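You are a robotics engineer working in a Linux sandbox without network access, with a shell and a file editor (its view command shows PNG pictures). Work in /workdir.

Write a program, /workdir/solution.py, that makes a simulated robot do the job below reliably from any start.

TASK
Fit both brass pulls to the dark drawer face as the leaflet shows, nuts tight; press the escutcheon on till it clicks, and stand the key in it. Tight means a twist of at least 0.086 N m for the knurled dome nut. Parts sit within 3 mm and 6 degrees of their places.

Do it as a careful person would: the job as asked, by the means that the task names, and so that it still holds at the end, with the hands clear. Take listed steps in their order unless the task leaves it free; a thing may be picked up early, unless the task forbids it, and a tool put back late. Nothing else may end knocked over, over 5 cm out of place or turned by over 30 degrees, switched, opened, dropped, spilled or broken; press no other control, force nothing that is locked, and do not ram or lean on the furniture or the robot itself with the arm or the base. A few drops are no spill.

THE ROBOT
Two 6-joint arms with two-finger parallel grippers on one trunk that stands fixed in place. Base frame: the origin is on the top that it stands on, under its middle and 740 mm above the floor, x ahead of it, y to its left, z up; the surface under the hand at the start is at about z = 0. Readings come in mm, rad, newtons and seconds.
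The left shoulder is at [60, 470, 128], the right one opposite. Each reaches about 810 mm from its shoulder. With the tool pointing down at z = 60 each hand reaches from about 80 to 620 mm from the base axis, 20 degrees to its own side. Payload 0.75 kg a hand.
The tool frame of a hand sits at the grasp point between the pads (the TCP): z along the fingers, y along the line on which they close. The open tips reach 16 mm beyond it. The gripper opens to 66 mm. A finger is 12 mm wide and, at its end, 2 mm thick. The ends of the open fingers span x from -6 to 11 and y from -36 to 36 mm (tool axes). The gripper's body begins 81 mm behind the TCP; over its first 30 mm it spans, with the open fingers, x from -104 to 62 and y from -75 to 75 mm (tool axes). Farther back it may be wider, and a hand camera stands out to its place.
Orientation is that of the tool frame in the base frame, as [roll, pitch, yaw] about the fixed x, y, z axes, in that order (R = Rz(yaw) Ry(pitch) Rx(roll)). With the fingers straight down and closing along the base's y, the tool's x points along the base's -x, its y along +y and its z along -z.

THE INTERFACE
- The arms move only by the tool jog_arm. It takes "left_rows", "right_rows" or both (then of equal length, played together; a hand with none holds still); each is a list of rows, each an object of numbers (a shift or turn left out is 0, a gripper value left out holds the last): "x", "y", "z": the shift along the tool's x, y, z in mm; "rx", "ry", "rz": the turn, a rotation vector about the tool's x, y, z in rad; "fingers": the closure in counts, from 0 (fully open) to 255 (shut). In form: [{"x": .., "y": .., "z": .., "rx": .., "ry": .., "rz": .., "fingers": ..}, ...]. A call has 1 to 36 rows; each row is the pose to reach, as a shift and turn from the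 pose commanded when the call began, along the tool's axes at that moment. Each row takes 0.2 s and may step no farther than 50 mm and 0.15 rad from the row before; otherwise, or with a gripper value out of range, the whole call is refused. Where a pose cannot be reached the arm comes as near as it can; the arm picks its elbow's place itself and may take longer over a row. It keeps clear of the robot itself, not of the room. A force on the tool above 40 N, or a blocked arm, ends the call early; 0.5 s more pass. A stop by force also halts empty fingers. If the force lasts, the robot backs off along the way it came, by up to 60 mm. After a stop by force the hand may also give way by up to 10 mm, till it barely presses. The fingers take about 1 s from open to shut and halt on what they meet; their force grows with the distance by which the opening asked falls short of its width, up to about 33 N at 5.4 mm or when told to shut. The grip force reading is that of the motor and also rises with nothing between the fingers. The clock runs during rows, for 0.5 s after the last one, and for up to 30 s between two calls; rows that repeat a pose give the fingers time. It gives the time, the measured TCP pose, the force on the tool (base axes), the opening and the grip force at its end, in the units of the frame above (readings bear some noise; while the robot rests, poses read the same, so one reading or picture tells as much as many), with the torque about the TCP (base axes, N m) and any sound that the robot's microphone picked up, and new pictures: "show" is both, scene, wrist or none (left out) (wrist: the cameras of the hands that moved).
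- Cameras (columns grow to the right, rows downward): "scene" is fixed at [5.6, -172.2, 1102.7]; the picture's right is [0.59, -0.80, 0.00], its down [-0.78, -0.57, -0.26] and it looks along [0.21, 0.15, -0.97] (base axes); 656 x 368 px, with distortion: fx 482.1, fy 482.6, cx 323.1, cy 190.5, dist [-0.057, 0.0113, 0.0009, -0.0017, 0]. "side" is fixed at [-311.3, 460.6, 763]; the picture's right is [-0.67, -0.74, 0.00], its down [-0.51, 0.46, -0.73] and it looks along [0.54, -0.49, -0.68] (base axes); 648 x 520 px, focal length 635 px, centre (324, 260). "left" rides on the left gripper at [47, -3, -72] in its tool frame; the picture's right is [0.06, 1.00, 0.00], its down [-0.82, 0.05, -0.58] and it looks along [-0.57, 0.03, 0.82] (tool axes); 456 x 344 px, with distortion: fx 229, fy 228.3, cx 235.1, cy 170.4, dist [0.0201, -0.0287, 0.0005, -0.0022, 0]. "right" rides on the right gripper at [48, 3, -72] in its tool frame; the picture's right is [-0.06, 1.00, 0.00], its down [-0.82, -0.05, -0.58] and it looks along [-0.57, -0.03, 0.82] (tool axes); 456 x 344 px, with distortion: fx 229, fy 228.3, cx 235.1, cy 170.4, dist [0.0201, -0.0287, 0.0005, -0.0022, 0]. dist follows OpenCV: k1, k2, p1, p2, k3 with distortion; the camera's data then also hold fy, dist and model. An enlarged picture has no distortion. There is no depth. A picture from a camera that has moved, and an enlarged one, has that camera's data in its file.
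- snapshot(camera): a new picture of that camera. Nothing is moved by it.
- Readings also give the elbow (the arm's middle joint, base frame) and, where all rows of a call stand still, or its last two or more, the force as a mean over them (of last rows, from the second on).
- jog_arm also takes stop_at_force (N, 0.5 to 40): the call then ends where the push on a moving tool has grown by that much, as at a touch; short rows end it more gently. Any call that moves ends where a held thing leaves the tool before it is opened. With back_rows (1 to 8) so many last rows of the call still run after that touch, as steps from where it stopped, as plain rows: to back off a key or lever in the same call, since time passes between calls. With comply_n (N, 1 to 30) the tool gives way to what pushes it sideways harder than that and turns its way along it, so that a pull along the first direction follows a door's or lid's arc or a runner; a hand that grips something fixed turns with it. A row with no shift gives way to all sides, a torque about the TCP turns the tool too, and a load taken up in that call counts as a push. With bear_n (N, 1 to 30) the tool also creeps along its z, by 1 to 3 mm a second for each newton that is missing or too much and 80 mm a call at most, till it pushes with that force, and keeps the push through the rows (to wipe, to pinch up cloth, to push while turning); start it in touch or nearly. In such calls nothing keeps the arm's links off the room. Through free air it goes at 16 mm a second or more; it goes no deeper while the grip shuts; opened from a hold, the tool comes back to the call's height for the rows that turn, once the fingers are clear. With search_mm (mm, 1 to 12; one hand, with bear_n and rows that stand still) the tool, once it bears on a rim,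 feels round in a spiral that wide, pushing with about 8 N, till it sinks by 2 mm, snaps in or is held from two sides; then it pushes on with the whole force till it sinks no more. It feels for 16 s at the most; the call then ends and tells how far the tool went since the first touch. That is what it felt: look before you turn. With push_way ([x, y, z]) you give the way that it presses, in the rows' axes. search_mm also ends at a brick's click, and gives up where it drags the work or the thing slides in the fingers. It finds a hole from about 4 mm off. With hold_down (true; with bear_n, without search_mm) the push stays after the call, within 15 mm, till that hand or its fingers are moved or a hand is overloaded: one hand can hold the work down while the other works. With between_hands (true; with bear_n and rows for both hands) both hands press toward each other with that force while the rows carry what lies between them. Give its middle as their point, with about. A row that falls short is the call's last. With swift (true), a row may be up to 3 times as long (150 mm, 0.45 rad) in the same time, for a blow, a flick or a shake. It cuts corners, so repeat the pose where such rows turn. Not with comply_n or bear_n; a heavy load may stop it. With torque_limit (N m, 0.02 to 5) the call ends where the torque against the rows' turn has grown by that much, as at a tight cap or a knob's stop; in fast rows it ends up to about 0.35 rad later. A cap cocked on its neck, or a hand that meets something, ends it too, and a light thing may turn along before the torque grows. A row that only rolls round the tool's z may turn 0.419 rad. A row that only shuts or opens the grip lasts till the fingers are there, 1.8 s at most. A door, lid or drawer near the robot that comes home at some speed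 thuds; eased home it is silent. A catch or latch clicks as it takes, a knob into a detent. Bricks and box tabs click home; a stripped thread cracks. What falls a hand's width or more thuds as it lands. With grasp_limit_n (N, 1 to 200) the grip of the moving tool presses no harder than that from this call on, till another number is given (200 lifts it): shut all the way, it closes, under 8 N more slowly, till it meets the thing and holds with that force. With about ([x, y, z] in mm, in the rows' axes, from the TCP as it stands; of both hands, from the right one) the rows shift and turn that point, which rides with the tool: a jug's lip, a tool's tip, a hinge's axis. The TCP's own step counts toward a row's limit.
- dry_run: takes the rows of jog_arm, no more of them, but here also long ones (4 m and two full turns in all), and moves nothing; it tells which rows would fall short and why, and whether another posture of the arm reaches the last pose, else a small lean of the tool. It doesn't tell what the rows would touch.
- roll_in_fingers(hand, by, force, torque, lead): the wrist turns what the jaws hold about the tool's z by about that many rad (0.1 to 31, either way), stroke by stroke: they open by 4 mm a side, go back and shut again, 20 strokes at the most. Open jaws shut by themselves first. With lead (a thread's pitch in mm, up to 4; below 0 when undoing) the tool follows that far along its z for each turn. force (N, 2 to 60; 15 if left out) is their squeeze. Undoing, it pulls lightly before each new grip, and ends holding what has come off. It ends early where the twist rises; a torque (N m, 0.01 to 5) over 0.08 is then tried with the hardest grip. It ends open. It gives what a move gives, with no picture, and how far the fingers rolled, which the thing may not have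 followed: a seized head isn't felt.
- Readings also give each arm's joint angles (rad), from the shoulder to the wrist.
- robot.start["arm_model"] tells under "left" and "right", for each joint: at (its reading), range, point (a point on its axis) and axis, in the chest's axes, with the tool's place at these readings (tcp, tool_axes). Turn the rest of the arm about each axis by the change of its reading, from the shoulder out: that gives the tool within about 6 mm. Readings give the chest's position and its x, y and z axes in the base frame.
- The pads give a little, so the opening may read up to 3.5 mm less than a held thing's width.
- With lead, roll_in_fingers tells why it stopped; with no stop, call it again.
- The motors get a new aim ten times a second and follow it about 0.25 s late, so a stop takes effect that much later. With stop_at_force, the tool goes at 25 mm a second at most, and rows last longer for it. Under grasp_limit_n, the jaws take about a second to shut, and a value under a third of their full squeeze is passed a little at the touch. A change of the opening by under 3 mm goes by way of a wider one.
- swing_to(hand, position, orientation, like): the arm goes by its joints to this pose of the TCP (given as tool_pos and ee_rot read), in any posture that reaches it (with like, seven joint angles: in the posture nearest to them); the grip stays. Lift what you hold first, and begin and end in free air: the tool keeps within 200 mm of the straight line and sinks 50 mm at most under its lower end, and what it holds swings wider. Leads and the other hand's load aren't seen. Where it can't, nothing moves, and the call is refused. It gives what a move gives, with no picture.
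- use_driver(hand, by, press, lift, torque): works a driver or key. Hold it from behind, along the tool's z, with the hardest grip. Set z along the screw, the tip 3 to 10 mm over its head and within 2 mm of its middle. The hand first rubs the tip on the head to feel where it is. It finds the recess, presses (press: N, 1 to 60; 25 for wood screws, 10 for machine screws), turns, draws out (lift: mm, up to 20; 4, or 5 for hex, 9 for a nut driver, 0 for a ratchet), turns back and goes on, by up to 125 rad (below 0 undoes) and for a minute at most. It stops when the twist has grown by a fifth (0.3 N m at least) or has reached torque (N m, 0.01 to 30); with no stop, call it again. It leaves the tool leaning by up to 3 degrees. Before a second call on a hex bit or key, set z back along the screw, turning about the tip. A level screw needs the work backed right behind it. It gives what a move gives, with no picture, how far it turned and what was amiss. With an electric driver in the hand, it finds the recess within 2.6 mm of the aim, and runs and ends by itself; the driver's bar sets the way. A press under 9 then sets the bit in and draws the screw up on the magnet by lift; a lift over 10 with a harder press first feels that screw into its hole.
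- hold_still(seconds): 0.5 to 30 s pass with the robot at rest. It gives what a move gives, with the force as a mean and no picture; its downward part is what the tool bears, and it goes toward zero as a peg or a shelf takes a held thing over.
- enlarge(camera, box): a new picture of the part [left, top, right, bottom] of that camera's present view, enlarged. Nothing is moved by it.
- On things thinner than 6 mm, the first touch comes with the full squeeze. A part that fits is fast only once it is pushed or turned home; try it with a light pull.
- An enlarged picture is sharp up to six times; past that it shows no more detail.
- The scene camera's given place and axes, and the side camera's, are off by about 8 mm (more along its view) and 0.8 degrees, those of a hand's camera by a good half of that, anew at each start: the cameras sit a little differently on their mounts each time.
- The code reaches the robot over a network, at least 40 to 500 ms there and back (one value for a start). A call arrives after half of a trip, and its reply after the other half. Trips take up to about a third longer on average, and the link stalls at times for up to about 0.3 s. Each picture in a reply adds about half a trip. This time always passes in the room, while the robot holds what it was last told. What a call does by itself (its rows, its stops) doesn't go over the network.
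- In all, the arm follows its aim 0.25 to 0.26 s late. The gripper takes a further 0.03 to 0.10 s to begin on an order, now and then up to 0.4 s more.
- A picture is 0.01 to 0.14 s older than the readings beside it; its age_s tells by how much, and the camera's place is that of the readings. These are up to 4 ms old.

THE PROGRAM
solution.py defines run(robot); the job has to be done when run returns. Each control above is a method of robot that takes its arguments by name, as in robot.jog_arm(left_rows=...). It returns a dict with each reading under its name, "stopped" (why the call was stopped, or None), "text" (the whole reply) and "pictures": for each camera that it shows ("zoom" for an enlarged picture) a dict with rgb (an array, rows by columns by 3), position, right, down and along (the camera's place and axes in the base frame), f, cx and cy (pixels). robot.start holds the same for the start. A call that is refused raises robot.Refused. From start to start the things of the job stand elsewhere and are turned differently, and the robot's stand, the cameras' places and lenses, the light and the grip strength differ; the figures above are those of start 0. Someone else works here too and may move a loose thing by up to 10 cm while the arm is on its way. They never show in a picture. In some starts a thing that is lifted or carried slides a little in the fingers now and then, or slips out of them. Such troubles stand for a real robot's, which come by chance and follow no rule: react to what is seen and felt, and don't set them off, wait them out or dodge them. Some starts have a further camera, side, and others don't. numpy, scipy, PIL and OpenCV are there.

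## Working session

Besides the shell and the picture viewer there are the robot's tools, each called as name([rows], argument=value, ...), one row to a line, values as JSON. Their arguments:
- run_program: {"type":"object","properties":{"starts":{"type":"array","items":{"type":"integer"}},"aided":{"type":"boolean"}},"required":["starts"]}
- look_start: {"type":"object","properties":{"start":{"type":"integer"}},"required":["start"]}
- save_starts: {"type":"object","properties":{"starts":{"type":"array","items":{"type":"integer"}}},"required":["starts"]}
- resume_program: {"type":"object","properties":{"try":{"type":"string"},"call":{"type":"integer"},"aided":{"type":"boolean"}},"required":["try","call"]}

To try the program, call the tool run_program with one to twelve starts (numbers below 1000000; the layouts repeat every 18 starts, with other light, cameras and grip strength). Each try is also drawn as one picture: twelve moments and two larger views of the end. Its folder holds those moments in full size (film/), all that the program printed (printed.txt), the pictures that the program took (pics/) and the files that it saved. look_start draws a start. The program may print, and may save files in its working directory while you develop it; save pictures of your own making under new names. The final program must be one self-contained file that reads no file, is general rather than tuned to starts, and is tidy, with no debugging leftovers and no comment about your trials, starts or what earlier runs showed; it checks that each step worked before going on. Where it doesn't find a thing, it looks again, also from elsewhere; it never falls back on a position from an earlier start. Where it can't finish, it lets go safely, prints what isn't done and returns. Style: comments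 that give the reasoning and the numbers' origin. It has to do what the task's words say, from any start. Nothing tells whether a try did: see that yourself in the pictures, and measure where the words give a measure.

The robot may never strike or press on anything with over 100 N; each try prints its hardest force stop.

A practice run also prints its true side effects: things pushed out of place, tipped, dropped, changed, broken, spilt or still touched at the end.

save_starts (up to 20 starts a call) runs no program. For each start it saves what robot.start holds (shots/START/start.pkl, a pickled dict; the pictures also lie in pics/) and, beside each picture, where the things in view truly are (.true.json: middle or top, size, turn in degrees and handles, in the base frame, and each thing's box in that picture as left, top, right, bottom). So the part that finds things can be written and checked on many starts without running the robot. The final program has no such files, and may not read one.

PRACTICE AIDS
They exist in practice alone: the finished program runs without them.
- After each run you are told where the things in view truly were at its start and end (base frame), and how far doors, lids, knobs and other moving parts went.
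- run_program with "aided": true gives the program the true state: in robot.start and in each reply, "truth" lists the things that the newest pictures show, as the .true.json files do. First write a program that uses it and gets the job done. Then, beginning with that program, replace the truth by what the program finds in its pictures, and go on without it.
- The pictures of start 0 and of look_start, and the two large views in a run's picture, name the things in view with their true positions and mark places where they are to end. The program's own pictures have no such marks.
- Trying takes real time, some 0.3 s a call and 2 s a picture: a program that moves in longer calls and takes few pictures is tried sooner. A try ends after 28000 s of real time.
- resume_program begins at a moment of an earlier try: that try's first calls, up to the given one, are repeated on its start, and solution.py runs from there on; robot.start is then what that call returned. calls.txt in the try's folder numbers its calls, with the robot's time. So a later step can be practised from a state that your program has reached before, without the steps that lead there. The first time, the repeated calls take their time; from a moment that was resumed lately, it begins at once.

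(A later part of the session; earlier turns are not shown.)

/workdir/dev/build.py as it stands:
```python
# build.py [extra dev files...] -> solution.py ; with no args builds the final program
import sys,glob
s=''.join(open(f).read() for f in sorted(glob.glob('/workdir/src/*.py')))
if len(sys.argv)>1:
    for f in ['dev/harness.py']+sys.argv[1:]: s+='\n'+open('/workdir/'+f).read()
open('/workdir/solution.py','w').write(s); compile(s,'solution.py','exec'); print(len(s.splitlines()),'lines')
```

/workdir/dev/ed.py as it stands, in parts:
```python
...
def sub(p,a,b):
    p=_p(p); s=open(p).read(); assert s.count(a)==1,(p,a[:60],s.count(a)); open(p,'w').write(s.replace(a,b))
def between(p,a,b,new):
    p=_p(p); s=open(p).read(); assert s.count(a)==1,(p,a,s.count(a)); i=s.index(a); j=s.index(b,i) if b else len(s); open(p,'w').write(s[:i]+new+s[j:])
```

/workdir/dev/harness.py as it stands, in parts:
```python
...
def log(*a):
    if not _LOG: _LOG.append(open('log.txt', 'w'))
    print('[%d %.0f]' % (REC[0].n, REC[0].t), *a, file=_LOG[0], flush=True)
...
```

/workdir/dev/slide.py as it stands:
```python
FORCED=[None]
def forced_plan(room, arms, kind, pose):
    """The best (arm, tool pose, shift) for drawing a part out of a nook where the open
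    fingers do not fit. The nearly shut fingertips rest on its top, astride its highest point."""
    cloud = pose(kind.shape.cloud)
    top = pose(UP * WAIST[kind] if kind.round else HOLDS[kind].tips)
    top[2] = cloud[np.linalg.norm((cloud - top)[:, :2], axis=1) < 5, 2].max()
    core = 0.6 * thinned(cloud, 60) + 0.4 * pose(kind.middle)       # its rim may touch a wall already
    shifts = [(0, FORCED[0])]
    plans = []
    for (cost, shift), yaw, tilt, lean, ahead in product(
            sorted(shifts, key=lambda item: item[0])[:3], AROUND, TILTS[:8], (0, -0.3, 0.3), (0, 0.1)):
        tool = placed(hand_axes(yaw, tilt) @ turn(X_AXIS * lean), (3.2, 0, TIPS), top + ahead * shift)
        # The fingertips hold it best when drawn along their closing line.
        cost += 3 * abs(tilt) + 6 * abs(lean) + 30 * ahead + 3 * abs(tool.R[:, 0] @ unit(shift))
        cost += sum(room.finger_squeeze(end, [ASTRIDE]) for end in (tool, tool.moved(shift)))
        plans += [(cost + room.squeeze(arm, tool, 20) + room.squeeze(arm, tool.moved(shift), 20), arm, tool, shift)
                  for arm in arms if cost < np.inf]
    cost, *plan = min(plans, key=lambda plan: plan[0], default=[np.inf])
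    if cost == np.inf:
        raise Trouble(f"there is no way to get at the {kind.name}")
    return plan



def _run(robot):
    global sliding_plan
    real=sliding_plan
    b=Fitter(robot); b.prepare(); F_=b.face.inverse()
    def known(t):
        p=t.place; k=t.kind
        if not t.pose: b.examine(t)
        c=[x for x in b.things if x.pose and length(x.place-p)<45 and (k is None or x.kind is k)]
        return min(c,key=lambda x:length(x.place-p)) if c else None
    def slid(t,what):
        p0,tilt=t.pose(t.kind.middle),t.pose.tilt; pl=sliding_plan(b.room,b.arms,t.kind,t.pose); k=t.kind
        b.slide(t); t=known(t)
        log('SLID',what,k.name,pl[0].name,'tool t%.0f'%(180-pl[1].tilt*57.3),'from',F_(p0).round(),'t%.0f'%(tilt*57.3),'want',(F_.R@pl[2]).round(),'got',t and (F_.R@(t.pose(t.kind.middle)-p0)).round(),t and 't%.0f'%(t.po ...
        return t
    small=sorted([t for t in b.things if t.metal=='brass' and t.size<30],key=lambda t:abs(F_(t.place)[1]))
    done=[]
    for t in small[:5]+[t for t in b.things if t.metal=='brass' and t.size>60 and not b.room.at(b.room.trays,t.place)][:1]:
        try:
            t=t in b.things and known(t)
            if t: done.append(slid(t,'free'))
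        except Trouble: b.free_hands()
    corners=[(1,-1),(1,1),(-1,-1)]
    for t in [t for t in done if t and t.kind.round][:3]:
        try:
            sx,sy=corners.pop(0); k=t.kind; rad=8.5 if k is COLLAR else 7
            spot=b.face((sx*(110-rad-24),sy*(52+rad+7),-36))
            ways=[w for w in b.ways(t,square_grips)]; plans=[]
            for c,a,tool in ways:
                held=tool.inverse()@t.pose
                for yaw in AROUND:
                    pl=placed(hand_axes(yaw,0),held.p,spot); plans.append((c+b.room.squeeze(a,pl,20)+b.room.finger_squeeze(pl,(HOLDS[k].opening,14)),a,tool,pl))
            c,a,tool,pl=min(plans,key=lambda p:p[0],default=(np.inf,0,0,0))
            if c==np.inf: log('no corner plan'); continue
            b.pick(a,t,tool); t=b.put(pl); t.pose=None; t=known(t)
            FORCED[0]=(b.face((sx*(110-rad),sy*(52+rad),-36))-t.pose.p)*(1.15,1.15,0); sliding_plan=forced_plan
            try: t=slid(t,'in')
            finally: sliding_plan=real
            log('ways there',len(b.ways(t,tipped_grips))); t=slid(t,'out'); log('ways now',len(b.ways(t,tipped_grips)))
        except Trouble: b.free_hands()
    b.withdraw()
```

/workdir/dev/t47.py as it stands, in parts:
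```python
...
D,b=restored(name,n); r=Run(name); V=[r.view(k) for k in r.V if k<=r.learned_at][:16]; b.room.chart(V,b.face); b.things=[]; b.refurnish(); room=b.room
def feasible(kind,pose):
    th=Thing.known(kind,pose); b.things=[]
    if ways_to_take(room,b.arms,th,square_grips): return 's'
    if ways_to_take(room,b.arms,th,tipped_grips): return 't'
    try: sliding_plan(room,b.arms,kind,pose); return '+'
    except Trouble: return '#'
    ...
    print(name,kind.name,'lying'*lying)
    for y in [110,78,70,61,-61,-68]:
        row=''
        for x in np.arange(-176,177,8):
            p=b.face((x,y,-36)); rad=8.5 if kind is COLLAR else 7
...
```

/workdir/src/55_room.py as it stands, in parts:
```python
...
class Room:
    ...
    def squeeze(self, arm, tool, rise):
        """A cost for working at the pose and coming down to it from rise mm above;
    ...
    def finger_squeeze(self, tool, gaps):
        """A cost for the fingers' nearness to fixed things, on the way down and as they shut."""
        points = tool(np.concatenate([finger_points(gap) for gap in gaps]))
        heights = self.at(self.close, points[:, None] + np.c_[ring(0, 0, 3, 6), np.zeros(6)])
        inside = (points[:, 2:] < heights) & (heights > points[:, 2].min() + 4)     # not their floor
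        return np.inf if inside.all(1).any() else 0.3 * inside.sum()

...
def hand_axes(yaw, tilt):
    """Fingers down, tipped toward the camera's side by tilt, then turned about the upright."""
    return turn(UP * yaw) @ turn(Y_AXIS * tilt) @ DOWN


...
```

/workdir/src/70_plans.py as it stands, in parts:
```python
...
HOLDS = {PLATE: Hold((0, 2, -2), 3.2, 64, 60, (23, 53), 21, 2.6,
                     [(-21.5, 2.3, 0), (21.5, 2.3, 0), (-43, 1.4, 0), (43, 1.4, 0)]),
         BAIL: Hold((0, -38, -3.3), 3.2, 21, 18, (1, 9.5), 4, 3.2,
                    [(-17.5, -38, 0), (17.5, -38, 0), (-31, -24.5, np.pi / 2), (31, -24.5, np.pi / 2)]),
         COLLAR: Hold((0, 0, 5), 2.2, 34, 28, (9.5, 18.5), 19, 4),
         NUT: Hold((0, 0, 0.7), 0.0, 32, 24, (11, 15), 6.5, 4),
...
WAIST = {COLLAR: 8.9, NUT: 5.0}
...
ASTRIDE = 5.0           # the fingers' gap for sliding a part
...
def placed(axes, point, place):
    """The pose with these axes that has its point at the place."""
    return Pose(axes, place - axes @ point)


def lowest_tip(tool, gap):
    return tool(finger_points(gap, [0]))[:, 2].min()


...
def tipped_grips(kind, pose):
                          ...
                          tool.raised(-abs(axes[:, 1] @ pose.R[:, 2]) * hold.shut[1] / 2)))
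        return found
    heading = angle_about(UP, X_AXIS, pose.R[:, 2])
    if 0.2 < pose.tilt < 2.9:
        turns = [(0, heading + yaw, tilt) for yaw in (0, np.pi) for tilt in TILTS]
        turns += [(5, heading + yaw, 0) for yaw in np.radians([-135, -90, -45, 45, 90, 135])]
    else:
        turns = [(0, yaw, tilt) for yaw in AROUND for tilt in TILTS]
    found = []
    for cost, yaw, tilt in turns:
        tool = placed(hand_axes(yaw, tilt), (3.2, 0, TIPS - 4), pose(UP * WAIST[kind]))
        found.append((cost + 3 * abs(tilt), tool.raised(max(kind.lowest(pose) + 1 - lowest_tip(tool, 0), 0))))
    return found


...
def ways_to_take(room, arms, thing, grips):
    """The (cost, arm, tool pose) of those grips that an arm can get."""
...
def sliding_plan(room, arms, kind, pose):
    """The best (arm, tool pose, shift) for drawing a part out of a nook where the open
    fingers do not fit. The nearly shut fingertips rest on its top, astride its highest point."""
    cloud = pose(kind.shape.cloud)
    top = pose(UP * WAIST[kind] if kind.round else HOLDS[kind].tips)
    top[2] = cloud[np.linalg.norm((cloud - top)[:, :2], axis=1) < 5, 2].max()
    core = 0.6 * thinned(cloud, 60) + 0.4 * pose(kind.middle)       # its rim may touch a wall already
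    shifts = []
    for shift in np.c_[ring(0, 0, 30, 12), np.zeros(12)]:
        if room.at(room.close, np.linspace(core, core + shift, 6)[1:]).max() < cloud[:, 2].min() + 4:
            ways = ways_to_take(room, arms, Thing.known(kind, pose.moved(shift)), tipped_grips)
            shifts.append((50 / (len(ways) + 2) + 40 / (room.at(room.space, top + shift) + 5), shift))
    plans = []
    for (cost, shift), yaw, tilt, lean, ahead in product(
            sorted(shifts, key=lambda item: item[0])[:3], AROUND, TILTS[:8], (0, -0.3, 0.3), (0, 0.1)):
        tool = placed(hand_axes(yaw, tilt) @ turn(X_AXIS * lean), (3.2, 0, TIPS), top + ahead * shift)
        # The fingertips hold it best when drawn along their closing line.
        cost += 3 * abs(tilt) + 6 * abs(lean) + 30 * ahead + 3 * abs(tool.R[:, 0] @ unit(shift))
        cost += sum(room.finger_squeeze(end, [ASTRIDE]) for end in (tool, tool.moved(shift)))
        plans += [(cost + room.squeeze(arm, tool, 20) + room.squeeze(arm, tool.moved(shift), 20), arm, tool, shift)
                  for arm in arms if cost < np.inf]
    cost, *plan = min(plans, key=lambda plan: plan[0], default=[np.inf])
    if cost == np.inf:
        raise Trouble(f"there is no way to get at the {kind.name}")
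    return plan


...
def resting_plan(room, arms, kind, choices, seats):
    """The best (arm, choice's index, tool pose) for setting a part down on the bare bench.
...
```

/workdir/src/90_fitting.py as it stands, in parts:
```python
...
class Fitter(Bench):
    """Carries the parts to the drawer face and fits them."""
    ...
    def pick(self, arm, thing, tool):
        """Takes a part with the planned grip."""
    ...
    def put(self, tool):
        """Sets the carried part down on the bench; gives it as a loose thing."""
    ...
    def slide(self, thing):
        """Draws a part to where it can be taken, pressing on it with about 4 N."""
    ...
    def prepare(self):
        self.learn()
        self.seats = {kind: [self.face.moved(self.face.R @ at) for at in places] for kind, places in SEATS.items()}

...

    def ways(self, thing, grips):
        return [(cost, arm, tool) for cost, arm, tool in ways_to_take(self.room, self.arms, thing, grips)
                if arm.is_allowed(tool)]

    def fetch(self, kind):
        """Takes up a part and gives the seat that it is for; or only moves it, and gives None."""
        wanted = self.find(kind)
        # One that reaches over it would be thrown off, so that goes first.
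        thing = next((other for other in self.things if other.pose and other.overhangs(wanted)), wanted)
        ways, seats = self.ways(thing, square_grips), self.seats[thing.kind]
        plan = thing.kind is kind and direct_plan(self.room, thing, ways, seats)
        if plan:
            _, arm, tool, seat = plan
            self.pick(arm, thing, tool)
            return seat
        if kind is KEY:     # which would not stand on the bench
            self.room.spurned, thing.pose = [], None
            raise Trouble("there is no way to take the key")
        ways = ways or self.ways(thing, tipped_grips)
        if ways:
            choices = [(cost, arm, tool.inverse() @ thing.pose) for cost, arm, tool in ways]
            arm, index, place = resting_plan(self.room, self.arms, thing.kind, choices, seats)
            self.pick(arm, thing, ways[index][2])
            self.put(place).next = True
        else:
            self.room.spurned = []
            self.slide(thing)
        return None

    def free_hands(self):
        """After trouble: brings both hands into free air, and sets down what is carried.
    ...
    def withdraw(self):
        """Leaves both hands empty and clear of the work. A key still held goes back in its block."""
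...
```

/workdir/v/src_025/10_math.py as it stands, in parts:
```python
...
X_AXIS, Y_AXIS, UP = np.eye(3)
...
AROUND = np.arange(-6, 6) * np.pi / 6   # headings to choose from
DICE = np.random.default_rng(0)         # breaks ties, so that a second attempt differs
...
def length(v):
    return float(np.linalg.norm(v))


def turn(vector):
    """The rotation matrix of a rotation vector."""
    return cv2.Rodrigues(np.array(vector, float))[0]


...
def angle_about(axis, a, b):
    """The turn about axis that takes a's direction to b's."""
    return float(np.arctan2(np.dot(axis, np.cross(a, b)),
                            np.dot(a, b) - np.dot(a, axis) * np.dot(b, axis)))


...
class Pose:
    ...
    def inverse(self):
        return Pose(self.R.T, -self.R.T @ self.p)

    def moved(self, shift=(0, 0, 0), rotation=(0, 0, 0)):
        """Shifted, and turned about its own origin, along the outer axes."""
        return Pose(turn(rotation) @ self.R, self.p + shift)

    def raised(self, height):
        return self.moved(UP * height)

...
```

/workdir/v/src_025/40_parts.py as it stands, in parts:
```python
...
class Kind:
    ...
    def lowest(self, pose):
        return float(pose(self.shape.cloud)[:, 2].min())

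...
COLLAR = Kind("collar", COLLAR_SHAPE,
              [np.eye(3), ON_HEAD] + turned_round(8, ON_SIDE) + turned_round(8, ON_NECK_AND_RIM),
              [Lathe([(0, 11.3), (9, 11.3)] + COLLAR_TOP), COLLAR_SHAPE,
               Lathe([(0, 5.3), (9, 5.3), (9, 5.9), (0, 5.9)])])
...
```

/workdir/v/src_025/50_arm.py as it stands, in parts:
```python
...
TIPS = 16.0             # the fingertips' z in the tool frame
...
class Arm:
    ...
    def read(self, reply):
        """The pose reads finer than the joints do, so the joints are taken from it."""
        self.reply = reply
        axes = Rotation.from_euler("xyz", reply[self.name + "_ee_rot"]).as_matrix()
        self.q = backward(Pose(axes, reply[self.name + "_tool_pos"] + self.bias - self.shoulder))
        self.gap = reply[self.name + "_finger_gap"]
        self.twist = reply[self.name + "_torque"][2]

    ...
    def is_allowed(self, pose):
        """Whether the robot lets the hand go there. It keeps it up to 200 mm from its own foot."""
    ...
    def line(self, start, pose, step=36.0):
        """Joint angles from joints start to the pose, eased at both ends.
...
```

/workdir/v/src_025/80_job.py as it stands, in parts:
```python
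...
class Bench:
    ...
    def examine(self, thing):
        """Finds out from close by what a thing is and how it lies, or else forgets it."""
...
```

```bash
cd /workdir; python - <<'E'
import sys; sys.path.insert(0,'dev')
from ed import *
sub('70_plans.py','''    found = []
    for cost, yaw, tilt in turns:
        tool = placed(hand_axes(yaw, tilt), (3.2, 0, TIPS - 4), pose(UP * WAIST[kind]))
        found.append((cost + 3 * abs(tilt), tool.raised(max(kind.lowest(pose) + 1 - lowest_tip(tool, 0), 0))))
    return found
''','''    return [(cost + 3 * abs(tilt), waist_grip(kind, pose, yaw, tilt)) for cost, yaw, tilt in turns]


def cramped_grips(kind, pose):
    """The same for a round part in a nook, drawn at random. The part may be 2.5 mm off the
    middle of the 10 mm pads, and 5 mm nearer to one of them, which leaves it 3 mm of room."""
    return [(3 * abs(tilt) + abs(x) + abs(y) / 3, waist_grip(kind, pose, yaw, tilt, x, y))
            for yaw, tilt, x, y in DICE.uniform(-1, 1, (2000 * kind.round, 4)) * (np.pi, 0.6, 2.5, 5)]


def waist_grip(kind, pose, yaw, tilt, x=0.0, y=0.0):
    """The tool's pose with the fingertips 4 mm past a round part's waist, if the ground lets them."""
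    tool = placed(hand_axes(yaw, tilt), (3.2 + x, y, TIPS - 4), pose(UP * WAIST[kind]))
    return tool.raised(max(kind.lowest(pose) + 1 - lowest_tip(tool, 0), 0))
''')
sub('90_fitting.py','''        ways = ways or self.ways(thing, tipped_grips)
        if ways:''','''        ways = ways or self.ways(thing, tipped_grips) or self.ways(thing, cramped_grips, most=30)
        if ways:''')
sub('90_fitting.py','''    def ways(self, thing, grips):
        return [(cost, arm, tool) for cost, arm, tool in ways_to_take(self.room, self.arms, thing, grips)
                if arm.is_allowed(tool)]
''','''    def ways(self, thing, grips, most=None):
        ways = sorted(ways_to_take(self.room, self.arms, thing, grips), key=lambda way: way[0])
        return [(cost, arm, tool) for cost, arm, tool in ways[:most] if arm.is_allowed(tool)]
''')
between('70_plans.py','    plans = []\n    for (cost, shift), yaw','    cost, *plan =','''    plans = []
    for (cost, shift), facing, tilt, lean, ahead in product(
            shifts, (1, -1), np.arange(-5, 6) * 0.12, np.arange(-3, 4) * 0.14, (-2, 0, 2)):
        # Friction alone does not draw it, so the hand goes along its closing line.
        axes = hand_axes(angle_about(UP, Y_AXIS, facing * shift), tilt) @ turn(X_AXIS * lean)
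        tool = placed(axes, (3.2 + ahead, 0, TIPS), top)
        cost += 10 * (abs(tilt) + abs(lean)) + abs(ahead) + 3 * DICE.random()
        cost += sum(room.finger_squeeze(end, [ASTRIDE]) for end in (tool, tool.moved(shift)))
        plans.append((cost, tool, shift))
    plans = [(cost + room.squeeze(arm, tool, 20) + room.squeeze(arm, tool.moved(shift), 20), arm, tool, shift)
             for cost, tool, shift in sorted(plans, key=lambda plan: plan[0])[:600] for arm in arms]
''')
s=open('dev/t47.py').read()
s=s.replace("""    try: sliding_plan""","""    w=ways_to_take(room,b.arms,th,cramped_grips)
    if w: return str(min(9,int(min(x[0] for x in w)/3)))
    try: sliding_plan""").replace("[110,78,70,61,-61,-68]","[78,69,60.5,-60.5]").replace("np.arange(-176,177,8)","np.arange(0,177,8)")
open('dev/t47.py','w').write(s)
E
sed -n '/^def sliding_plan/,/^def fallen/p' src/70_plans.py; cat dev/ed.py; sed -i 's/wrap_(Fitter,.ways.,lambda r,b,t,g:(len(r)<2 or g is tipped_grips)/wrap_(Fitter,"ways",lambda r,b,t,g,**k:(len(r)<2 or g is not square_grips)/' dev/job.py
(timeout 570 python dev/t47.py 025_start41 n,cl > v/a.txt 2>&1 & timeout 570 python dev/t47.py 025_start44 n,cl > v/b.txt 2>&1; wait); paste <(cut -c1-58 v/a.txt | awk '{printf "%-58s\n",$0}') v/b.txt
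```

```text
def sliding_plan(room, arms, kind, pose):
    """The best (arm, tool pose, shift) for drawing a part out of a nook where the open
    fingers do not fit. The nearly shut fingertips rest on its top, astride its highest point."""
    cloud = pose(kind.shape.cloud)
    top = pose(UP * WAIST[kind] if kind.round else HOLDS[kind].tips)
    top[2] = cloud[np.linalg.norm((cloud - top)[:, :2], axis=1) < 5, 2].max()
    core = 0.6 * thinned(cloud, 60) + 0.4 * pose(kind.middle)       # its rim may touch a wall already
    shifts = []
    for shift in np.c_[ring(0, 0, 30, 12), np.zeros(12)]:
        if room.at(room.close, np.linspace(core, core + shift, 6)[1:]).max() < cloud[:, 2].min() + 4:
            ways = ways_to_take(room, arms, Thing.known(kind, pose.moved(shift)), tipped_grips)
            shifts.append((50 / (len(ways) + 2) + 40 / (room.at(room.space, top + shift) + 5), shift))
    plans = []
    for (cost, shift), facing, tilt, lean, ahead in product(
            shifts, (1, -1), np.arange(-5, 6) * 0.12, np.arange(-3, 4) * 0.14, (-2, 0, 2)):
        # Friction alone does not draw it, so the hand goes along its closing line.
        axes = hand_axes(angle_about(UP, Y_AXIS, facing * shift), tilt) @ turn(X_AXIS * lean)
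        tool = placed(axes, (3.2 + ahead, 0, TIPS), top)
        cost += 10 * (abs(tilt) + abs(lean)) + abs(ahead) + 3 * DICE.random()
        cost += sum(room.finger_squeeze(end, [ASTRIDE]) for end in (tool, tool.moved(shift)))
        plans.append((cost, tool, shift))
    plans = [(cost + room.squeeze(arm, tool, 20) + room.squeeze(arm, tool.moved(shift), 20), arm, tool, shift)
             for cost, tool, shift in sorted(plans, key=lambda plan: plan[0])[:600] for arm in arms]
    cost, *plan = min(plans, key=lambda plan: plan[0], default=[np.inf])
    if cost == np.inf:
        raise Trouble(f"there is no way to get at the {kind.name}")
    return plan


def fallen(kind, pose):
def _p(p): return '/workdir/src/'+p.replace('src/','')
def sub(p,a,b):
    p=_p(p); s=open(p).read(); assert s.count(a)==1,(p,a[:60],s.count(a)); open(p,'w').write(s.replace(a,b))
def between(p,a,b,new):
    p=_p(p); s=open(p).read(); assert s.count(a)==1,(p,a,s.count(a)); i=s.index(a); j=s.index(b,i) if b else len(s); open(p,'w').write(s[:i]+new+s[j:])
025_start41 nut                                           	025_start44 nut 
  78 ssssssssssssss  +ssssss                              	  78 ttssssssssssss     ssss
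  69 sssssssssss3++      +ss                              	  69 stsssssssss2++      +ss
  60 ttttttttttt9+       ++t                              	  60 ttt+99ttttt7++      ++s
 -60 ttttttttttt2++      +ts                              	 -60 ttttttttttt3++      +tt
025_start41 collar lying                                  	025_start44 collar lying
  78 tttttttttttt1t      2tt                              	  78 00ttttttttt111      ttt
  69 tt1tttt1tt1+4       33t                              	  69 22t111tt11t++       +2t
  60         t32++                                        	  60 ++39474             ++t
 -60         t021+         t                              	 -60 t0t0120             ++t
52s                                                       	73s
```

```bash
cd /workdir; python - <<'E'
src=open('src/70_plans.py').read(); f=src[src.index('def sliding_plan'):src.index('def fallen')]
a=f.index('    shifts = []'); b=f.index('    plans = []')
g=f[:a].replace('def sliding_plan(room, arms, kind, pose)','def forced_plan(room, arms, kind, pose)')+'    shifts = [(0, FORCED[0])]\n'+f[b:]
open('dev/slide.py','w').write('FORCED=[None]\n'+g+'''
def _run(robot):
    global sliding_plan
    real=sliding_plan
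    b=Fitter(robot); b.prepare(); F_=b.face.inverse()
    def known(t):
        p=t.place; k=t.kind
        if not t.pose and t in b.things: b.examine(t)
        c=[x for x in b.things if x.pose and length(x.place-p)<45 and (k is None or x.kind is k)]
        return min(c,key=lambda x:length(x.place-p)) if c else None
    def slid(t,what):
        p0,tilt=t.pose(t.kind.middle),t.pose.tilt; k=t.kind
        b.slide(t); t=known(t)
        log('SLID',what,k.name,'from',F_(p0).round(),'t%.0f'%(tilt*57.3),'to',t and F_(t.pose(t.kind.middle)).round(),t and 't%.0f'%(t.pose.tilt*57.3))
        return t
    def rescue(t,skip=False):
        for n in range(6):
            if not t: log('RESCUE lost'); return
            try:
                ways=(not skip and b.ways(t,tipped_grips)) or b.ways(t,cramped_grips,most=30)
                log('RESCUE',n,t.kind.name,F_(t.pose(t.kind.middle)).round(),'t%.0f'%(t.pose.tilt*57.3),len(ways),'%.1f'%min([w[0] for w in ways]+[99]))
                if ways:
                    a,i,pl=resting_plan(b.room,b.arms,t.kind,[(c,a,tool.inverse()@t.pose) for c,a,tool in ways],b.seats[t.kind])
                    b.pick(a,t,ways[i][2]); t=b.put(pl); log('RESCUE ok'); return known(t)
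                b.room.spurned=[]; t=slid(t,'out')
            except Trouble: b.free_hands(); t=known(t)
    small=sorted([t for t in b.things if t.metal=='brass' and t.size<30],key=lambda t:abs(abs(F_(t.place)[1])-52)+max(abs(F_(t.place)[0])-175,0))
    done=[]
    for n,t in enumerate(small[:4]):
        t=t in b.things and known(t)
        if t: done.append(rescue(t,True) if n<2 else t)
    corners=[(1,-1),(1,1),(-1,-1),(1,-1)]
    for t in [t for t in done if t and t.kind.round and t.pose.tilt<0.2]:
        try:
            sx,sy=corners.pop(0); k=t.kind; rad=8.5 if k is COLLAR else 7
            spot=b.face((sx*(110-rad-26),sy*(52+rad+7),-36))
            if any(length(o.place-spot)<45 for o in b.things if o is not t): log('corner busy'); continue
            ways=[w for w in b.ways(t,square_grips)]; plans=[]
            for c,a,tool in ways:
                held=tool.inverse()@t.pose
                for yaw in AROUND:
                    pl=placed(hand_axes(yaw,0),held.p,spot); plans.append((c+b.room.squeeze(a,pl,20)+b.room.finger_squeeze(pl,(HOLDS[k].opening,14)),a,tool,pl))
            c,a,tool,pl=min(plans,key=lambda p:p[0],default=(np.inf,0,0,0))
            if c==np.inf: log('no corner plan'); continue
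            b.pick(a,t,tool); t=b.put(pl); t.pose=None; t=known(t)
            FORCED[0]=(b.face((sx*(110-rad-2),sy*(52+rad+2),-36))-t.pose.p)*(1.1,1.1,0); sliding_plan=forced_plan
            try: t=slid(t,'in')
            finally: sliding_plan=real
            rescue(t)
        except Trouble: b.free_hands()
    b.withdraw()
''')
E
python dev/build.py dev/job.py dev/slide.py
```

```text
2761 lines
```

run_program(starts=[5,8,10,15])

```text
start 5: the program ran to its end; ended at 607 s after 352 calls; force stops 2, the hardest at 40 N; side effects: none; picture: runs/027_start5/film.png
truly, at the start (base frame, mm): brass backplate middle [222.0, 371.0, 22.0], turned -99.0 degrees; brass bail middle [147.0, 175.0, 3.0], turned -165.0 degrees; brass backplate middle [326.0, 370.0, 19.0], turned -84.0 degrees; brass bail middle [330.0, 234.0, 17.0], turned -78.0 degrees; brass pivot collar middle [213.0, -253.0, 15.0], turned -92.0 degrees; brass pivot collar middle [195.0, -476.0, 6.0], turned -75.0 degrees; brass pivot collar middle [236.0, -357.0, 15.0], turned -12.0 degrees; brass pivot collar middle [341.0, -97.0, 6.0], turned 13.0 degrees; steel drawer key middle [313.0, -356.0, 41.0], turned -90.0 degrees; knurled dome nut middle [334.0, -53.0, 7.0], turned 119.0 degrees; knurled dome nut middle [192.0, -20.0, 7.0], turned -122.0 degrees; knurled dome nut middle [348.0, -190.0, 7.0], turned -30.0 degrees; knurled dome nut middle [147.0, -196.0, 7.0], turned 162.0 degrees; brass escutcheon middle [311.0, -252.0, 20.0], turned -80.0 degrees; brasses leaflet middle [496.0, -2.0, 133.0], turned -96.0 degrees
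truly, at the end (base frame, mm): brass backplate middle [222.0, 371.0, 22.0], turned -99.0 degrees; brass bail middle [147.0, 175.0, 3.0], turned -165.0 degrees; brass backplate middle [326.0, 370.0, 19.0], turned -84.0 degrees; brass bail middle [330.0, 234.0, 17.0], turned -78.0 degrees; brass pivot collar middle [213.0, -253.0, 15.0], turned -92.0 degrees; brass pivot collar middle [195.0, -476.0, 6.0], turned -75.0 degrees; brass pivot collar middle [236.0, -357.0, 15.0], turned -12.0 degrees; brass pivot collar middle [341.0, -97.0, 6.0], turned 13.0 degrees; steel drawer key middle [313.0, -356.0, 41.0], turned -90.0 degrees; knurled dome nut middle [210.0, -103.0, 7.0], turned 73.0 degrees; knurled dome nut middle [192.0, -20.0, 7.0], turned -122.0 degrees; knurled dome nut middle [348.0, -190.0, 7.0], turned -30.0 degrees; knurled dome nut middle [147.0, -196.0, 7.0], turned 162.0 degrees; brass escutcheon middle [311.0, -252.0, 20.0], turned -80.0 degrees; work gloves middle [548.0, 449.0, 13.0], turned -70.0 degrees; magnifying glass middle [580.0, -460.0, 9.0], turned -115.0 degrees

start 8: the program ran to its end; ended at 699 s after 416 calls; force stops 0; side effects: none; picture: runs/027_start8/film.png
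truly, at the start (base frame, mm): brass backplate middle [273.0, 373.0, 22.0], turned -87.0 degrees; brass bail middle [161.0, 65.0, 3.0], turned 67.0 degrees; brass backplate middle [381.0, 368.0, 19.0], turned -85.0 degrees; brass bail middle [178.0, 193.0, 3.0], turned -169.0 degrees; brass pivot collar middle [290.0, -372.0, 15.0], turned 159.0 degrees; brass pivot collar middle [308.0, -189.0, 6.0], turned -91.0 degrees; brass pivot collar middle [193.0, -414.0, 6.0], turned 110.0 degrees; brass pivot collar middle [497.0, -290.0, 6.0], turned 56.0 degrees; steel drawer key middle [363.0, -356.0, 41.0], turned -90.0 degrees; knurled dome nut middle [240.0, -70.0, 7.0], turned -177.0 degrees; knurled dome nut middle [375.0, -68.0, 7.0], turned 7.0 degrees; knurled dome nut middle [174.0, -335.0, 7.0], turned -94.0 degrees; knurled dome nut middle [163.0, -198.0, 7.0], turned 117.0 degrees; brass escutcheon middle [291.0, -301.0, 10.0], turned -117.0 degrees; brasses leaflet middle [535.0, -9.0, 133.0], turned -86.0 degrees
truly, at the end (base frame, mm): brass backplate middle [273.0, 373.0, 22.0], turned -87.0 degrees; brass bail middle [161.0, 65.0, 3.0], turned 67.0 degrees; brass backplate middle [381.0, 368.0, 19.0], turned -85.0 degrees; brass bail middle [178.0, 193.0, 3.0], turned -169.0 degrees; brass pivot collar middle [290.0, -372.0, 15.0], turned 159.0 degrees; brass pivot collar middle [308.0, -189.0, 6.0], turned -91.0 degrees; brass pivot collar middle [193.0, -414.0, 6.0], turned 110.0 degrees; brass pivot collar middle [497.0, -290.0, 6.0], turned 56.0 degrees; steel drawer key middle [363.0, -356.0, 41.0], turned -90.0 degrees; knurled dome nut middle [160.0, -65.0, 7.0], turned -147.0 degrees; knurled dome nut middle [172.0, -93.0, 7.0], turned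 168.0 degrees; knurled dome nut middle [174.0, -335.0, 7.0], turned -94.0 degrees; knurled dome nut middle [243.0, -103.0, 7.0], turned 69.0 degrees; brass escutcheon middle [291.0, -301.0, 10.0], turned -117.0 degrees; work gloves middle [598.0, 449.0, 13.0], turned -70.0 degrees; magnifying glass middle [630.0, -460.0, 9.0], turned -115.0 degrees

start 10: the program ran to its end; ended at 754 s after 420 calls; force stops 0; side effects: none; picture: runs/027_start10/film.png
truly, at the start (base frame, mm): brass backplate middle [269.0, 370.0, 22.0], turned -91.0 degrees; brass bail middle [179.0, 64.0, 3.0], turned 169.0 degrees; brass backplate middle [354.0, 371.0, 22.0], turned -83.0 degrees; brass bail middle [182.0, 300.0, 3.0], turned 129.0 degrees; brass pivot collar middle [401.0, -268.0, 15.0], turned -77.0 degrees; brass pivot collar middle [232.0, -3.0, 6.0], turned 178.0 degrees; brass pivot collar middle [431.0, -185.0, 6.0], turned -69.0 degrees; brass pivot collar middle [72.0, -205.0, 6.0], turned 0.0 degrees; steel drawer key middle [363.0, -356.0, 41.0], turned -90.0 degrees; knurled dome nut middle [124.0, -292.0, 7.0], turned 80.0 degrees; knurled dome nut middle [132.0, -19.0, 7.0], turned -41.0 degrees; knurled dome nut middle [381.0, -32.0, 7.0], turned 122.0 degrees; knurled dome nut middle [354.0, -463.0, 7.0], turned 69.0 degrees; brass escutcheon middle [296.0, -280.0, 10.0], turned -125.0 degrees; brasses leaflet middle [579.0, 60.0, 133.0], turned -91.0 degrees
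truly, at the end (base frame, mm): brass backplate middle [269.0, 370.0, 22.0], turned -91.0 degrees; brass bail middle [179.0, 64.0, 3.0], turned 169.0 degrees; brass backplate middle [354.0, 371.0, 22.0], turned -83.0 degrees; brass bail middle [182.0, 300.0, 3.0], turned 129.0 degrees; brass pivot collar middle [401.0, -268.0, 15.0], turned -77.0 degrees; brass pivot collar middle [214.0, -18.0, 7.0], turned 130.0 degrees; brass pivot collar middle [431.0, -185.0, 6.0], turned -69.0 degrees; brass pivot collar middle [72.0, -205.0, 6.0], turned 0.0 degrees; steel drawer key middle [363.0, -356.0, 41.0], turned -90.0 degrees; knurled dome nut middle [124.0, -292.0, 7.0], turned 80.0 degrees; knurled dome nut middle [132.0, -19.0, 7.0], turned -41.0 degrees; knurled dome nut middle [259.0, -102.0, 7.0], turned 155.0 degrees; knurled dome nut middle [354.0, -463.0, 7.0], turned 69.0 degrees; brass escutcheon middle [296.0, -280.0, 10.0], turned -125.0 degrees; work gloves middle [598.0, 449.0, 13.0], turned -70.0 degrees; magnifying glass middle [630.0, -460.0, 9.0], turned -115.0 degrees

start 15: the program ran to its end; ended at 446 s after 233 calls; force stops 0; side effects: none; picture: runs/027_start15/film.png
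truly, at the start (base frame, mm): brass backplate middle [272.0, 435.0, 22.0], turned -90.0 degrees; brass bail middle [166.0, 53.0, 3.0], turned -26.0 degrees; brass backplate middle [349.0, 412.0, 22.0], turned -81.0 degrees; brass bail middle [183.0, 306.0, 3.0], turned 20.0 degrees; brass pivot collar middle [241.0, -24.0, 6.0], turned -160.0 degrees; brass pivot collar middle [457.0, -231.0, 6.0], turned -180.0 degrees; brass pivot collar middle [431.0, -277.0, 6.0], turned 114.0 degrees; brass pivot collar middle [150.0, -130.0, 6.0], turned 59.0 degrees; steel drawer key middle [363.0, -306.0, 41.0], turned -90.0 degrees; knurled dome nut middle [391.0, 126.0, 7.0], turned -16.0 degrees; knurled dome nut middle [322.0, -399.0, 7.0], turned -151.0 degrees; knurled dome nut middle [296.0, -140.0, 7.0], turned -173.0 degrees; knurled dome nut middle [228.0, -92.0, 7.0], turned -1.0 degrees; brass escutcheon middle [279.0, -231.0, 14.0], turned -120.0 degrees; brasses leaflet middle [549.0, 42.0, 133.0], turned -100.0 degrees
truly, at the end (base frame, mm): brass backplate middle [272.0, 435.0, 22.0], turned -90.0 degrees; brass bail middle [166.0, 53.0, 3.0], turned -26.0 degrees; brass backplate middle [349.0, 412.0, 22.0], turned -81.0 degrees; brass bail middle [183.0, 306.0, 3.0], turned 20.0 degrees; brass pivot collar middle [167.0, -47.0, 6.0], turned -54.0 degrees; brass pivot collar middle [457.0, -231.0, 6.0], turned -180.0 degrees; brass pivot collar middle [431.0, -277.0, 6.0], turned 114.0 degrees; brass pivot collar middle [150.0, -130.0, 6.0], turned 59.0 degrees; steel drawer key middle [363.0, -306.0, 41.0], turned -90.0 degrees; knurled dome nut middle [222.0, -20.0, 7.0], turned -106.0 degrees; knurled dome nut middle [322.0, -399.0, 7.0],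 turned -151.0 degrees; knurled dome nut middle [296.0, -140.0, 7.0], turned -173.0 degrees; knurled dome nut middle [228.0, -92.0, 7.0], turned -1.0 degrees; brass escutcheon middle [279.0, -231.0, 14.0], turned -120.0 degrees; work gloves middle [598.0, 499.0, 13.0], turned -70.0 degrees; magnifying glass middle [630.0, -410.0, 9.0], turned -115.0 degrees
```

```bash
cd /workdir; for s in 5 8 10 15; do echo == $s; grep "SLID\|TROUBLE\|RESCUE\|corner" runs/027_start$s/log.txt | cut -c1-150; done; grep -B14 -m1 "force on" runs/027_start5/log.txt | cut -c1-170
```

```text
== 5
[114 168] RESCUE 0 nut [ 53.  70. -29.] t0 30 4.5
[130 203] RESCUE ok
[187 295] SLID in nut from [ 80. -68. -31.] t0 to [103. -55. -30.] t1
[187 295] RESCUE 0 nut [103. -55. -30.] t1 0 99.0
[207 331] TROUBLE the right arm does not come to rest where it should
[216 345] RESCUE 1 nut [103. -55. -30.] t0 0 99.0
[221 362] TROUBLE the right arm stopped: stopped in row 3 (right hand): the force on the tool passed its limit at 40 N (the readings are from after th
[230 376] RESCUE 2 nut [103. -55. -30.] t0 0 99.0
[250 414] TROUBLE the right arm does not come to rest where it should
[272 459] RESCUE 3 nut [103. -55. -30.] t0 0 99.0
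[277 475] TROUBLE the right arm stopped: stopped in row 3 (right hand): the force on the tool passed its limit at 40 N (the readings are from after th
[286 488] RESCUE 4 nut [103. -55. -29.] t0 0 99.0
[306 527] TROUBLE the right arm does not come to rest where it should
[320 546] RESCUE 5 nut [103. -55. -30.] t0 0 99.0
[340 586] TROUBLE the right arm does not come to rest where it should
[349 598] corner busy
[349 598] no corner plan
== 8
[112 158] RESCUE 0 nut [ 67.  60. -29.] t0 13 25.0
[127 201] RESCUE ok
[138 214] RESCUE 0 nut [ 70. -75. -29.] t0 30 0.6
[153 247] RESCUE ok
[173 272] TROUBLE the fingers shut to 0.0 mm, which is not a nut
[216 340] SLID in nut from [ 79.  68. -30.] t0 to [ 93.  64. -30.] t0
[216 340] RESCUE 0 nut [ 93.  64. -30.] t0 0 99.0
[231 367] SLID out nut from [ 93.  64. -30.] t0 to [ 89.  91. -30.] t0
[231 367] RESCUE 1 nut [ 89.  91. -30.] t0 17 3.3
[245 393] RESCUE ok
[245 393] no corner plan
[287 467] SLID in nut from [ 78. -66. -30.] t0 to [103. -61. -30.] t0
[287 467] RESCUE 0 nut [103. -61. -30.] t0 0 99.0
[301 493] SLID out nut from [103. -61. -30.] t0 to [103. -61. -30.] t0
[301 493] RESCUE 1 nut [103. -61. -30.] t0 0 99.0
[320 528] SLID out nut from [103. -61. -30.] t0 to [102. -62. -29.] t0
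[320 528] RESCUE 2 nut [102. -62. -29.] t0 0 99.0
[334 555] SLID out nut from [102. -62. -29.] t0 to [102. -65. -30.] t0
[334 555] RESCUE 3 nut [102. -65. -30.] t0 2 24.1
[355 598] TROUBLE the right arm does not come to rest where it should
[364 608] RESCUE 4 nut [102. -65. -29.] t0 0 99.0
[383 645] SLID out nut from [102. -65. -29.] t0 to [102. -72. -30.] t0
[383 645] RESCUE 5 nut [102. -72. -30.] t0 10 4.5
[404 680] TROUBLE the right arm does not come to rest where it should
== 10
[109 172] RESCUE 0 nut [ 32.  66. -30.] t0 30 4.1
[126 207] RESCUE ok
[132 217] RESCUE 0 collar [  3. -83. -30.] t0 30 0.5
[147 248] RESCUE ok
[199 349] SLID in nut from [ 80. -69. -29.] t0 to [103. -58. -30.] t0
[199 349] RESCUE 0 nut [103. -58. -30.] t0 0 99.0
[213 377] SLID out nut from [103. -58. -30.] t0 to [102. -57. -30.] t0
[213 377] RESCUE 1 nut [102. -57. -30.] t0 0 99.0
[232 413] SLID out nut from [102. -57. -30.] t0 to [102. -56. -30.] t0
[232 413] RESCUE 2 nut [102. -56. -30.] t0 0 99.0
[252 451] TROUBLE the right arm does not come to rest where it should
[261 464] RESCUE 3 nut [102. -56. -30.] t0 0 99.0
[281 504] TROUBLE the right arm does not come to rest where it should
[290 518] RESCUE 4 nut [102. -56. -29.] t0 0 99.0
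[310 558] TROUBLE the right arm does not come to rest where it should
[319 570] RESCUE 5 nut [102. -56. -30.] t0 0 99.0
[339 608] TROUBLE the right arm does not come to rest where it should
[391 700] SLID in collar from [ 76.  71. -30.] t0 to [ 86.  66. -30.] t0
[391 700] RESCUE 0 collar [ 86.  66. -30.] t0 30 6.1
[411 739] RESCUE ok
[417 747] no corner plan
[417 747] corner busy
== 15
[109 176] RESCUE 0 collar [ 74. -75. -30.] t1 30 1.0
[125 214] RESCUE ok
[131 221] RESCUE 0 nut [-76.  77. -30.] t0 30 1.2
[146 255] RESCUE ok
[158 276] corner busy
[202 376] SLID in nut from [ 80.  67. -29.] t0 to [100.  67. -29.] t0
[202 376] RESCUE 0 nut [100.  67. -29.] t0 0 99.0
[215 406] SLID out nut from [100.  67. -29.] t0 to [ 96.  92. -29.] t0
[215 406] RESCUE 1 nut [ 96.  92. -29.] t0 7 3.8
[230 439] RESCUE ok
[230 439] no corner plan
[182 288]  identify ['col', 'nut'] [216. -96.  10.] -> 0.55 nut [217.4 -97.   -0.3] y0 t0
[184 293]  sighted [210. -90.   8.] 15 -> 214,-95/18
[187 295]  identify ['col', 'nut'] [214. -95.  10.] -> 0.96 nut [217.2 -97.2  -1.5] y0 t1
[187 295] SLID in nut from [ 80. -68. -31.] t0 to [103. -55. -30.] t1
[187 295]   ways tipped_grips 0 best 99.0
[187 295]   ways cramped_grips 0 best 99.0
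[187 295] RESCUE 0 nut [103. -55. -30.] t1 0 99.0
[207 331] TROUBLE the right arm does not come to rest where it should
[207 331] CHECK free_hands
[213 343]  sighted [217. -97.   8.] 15 -> 216,-95/15
[216 345]  identify ['col', 'nut'] [216. -96.  10.] -> 0.82 nut [217.1 -97.2  -0.9] y-0 t0
[216 345]   ways tipped_grips 0 best 99.0
[216 345]   ways cramped_grips 0 best 99.0
[216 345] RESCUE 1 nut [103. -55. -30.] t0 0 99.0
[221 362]    !! ['stops so far: 1, the hardest at 40 N', 'stopped in row 3 (right hand): the force on the tool passed its limit at 40 N (the readings are from after the s
```

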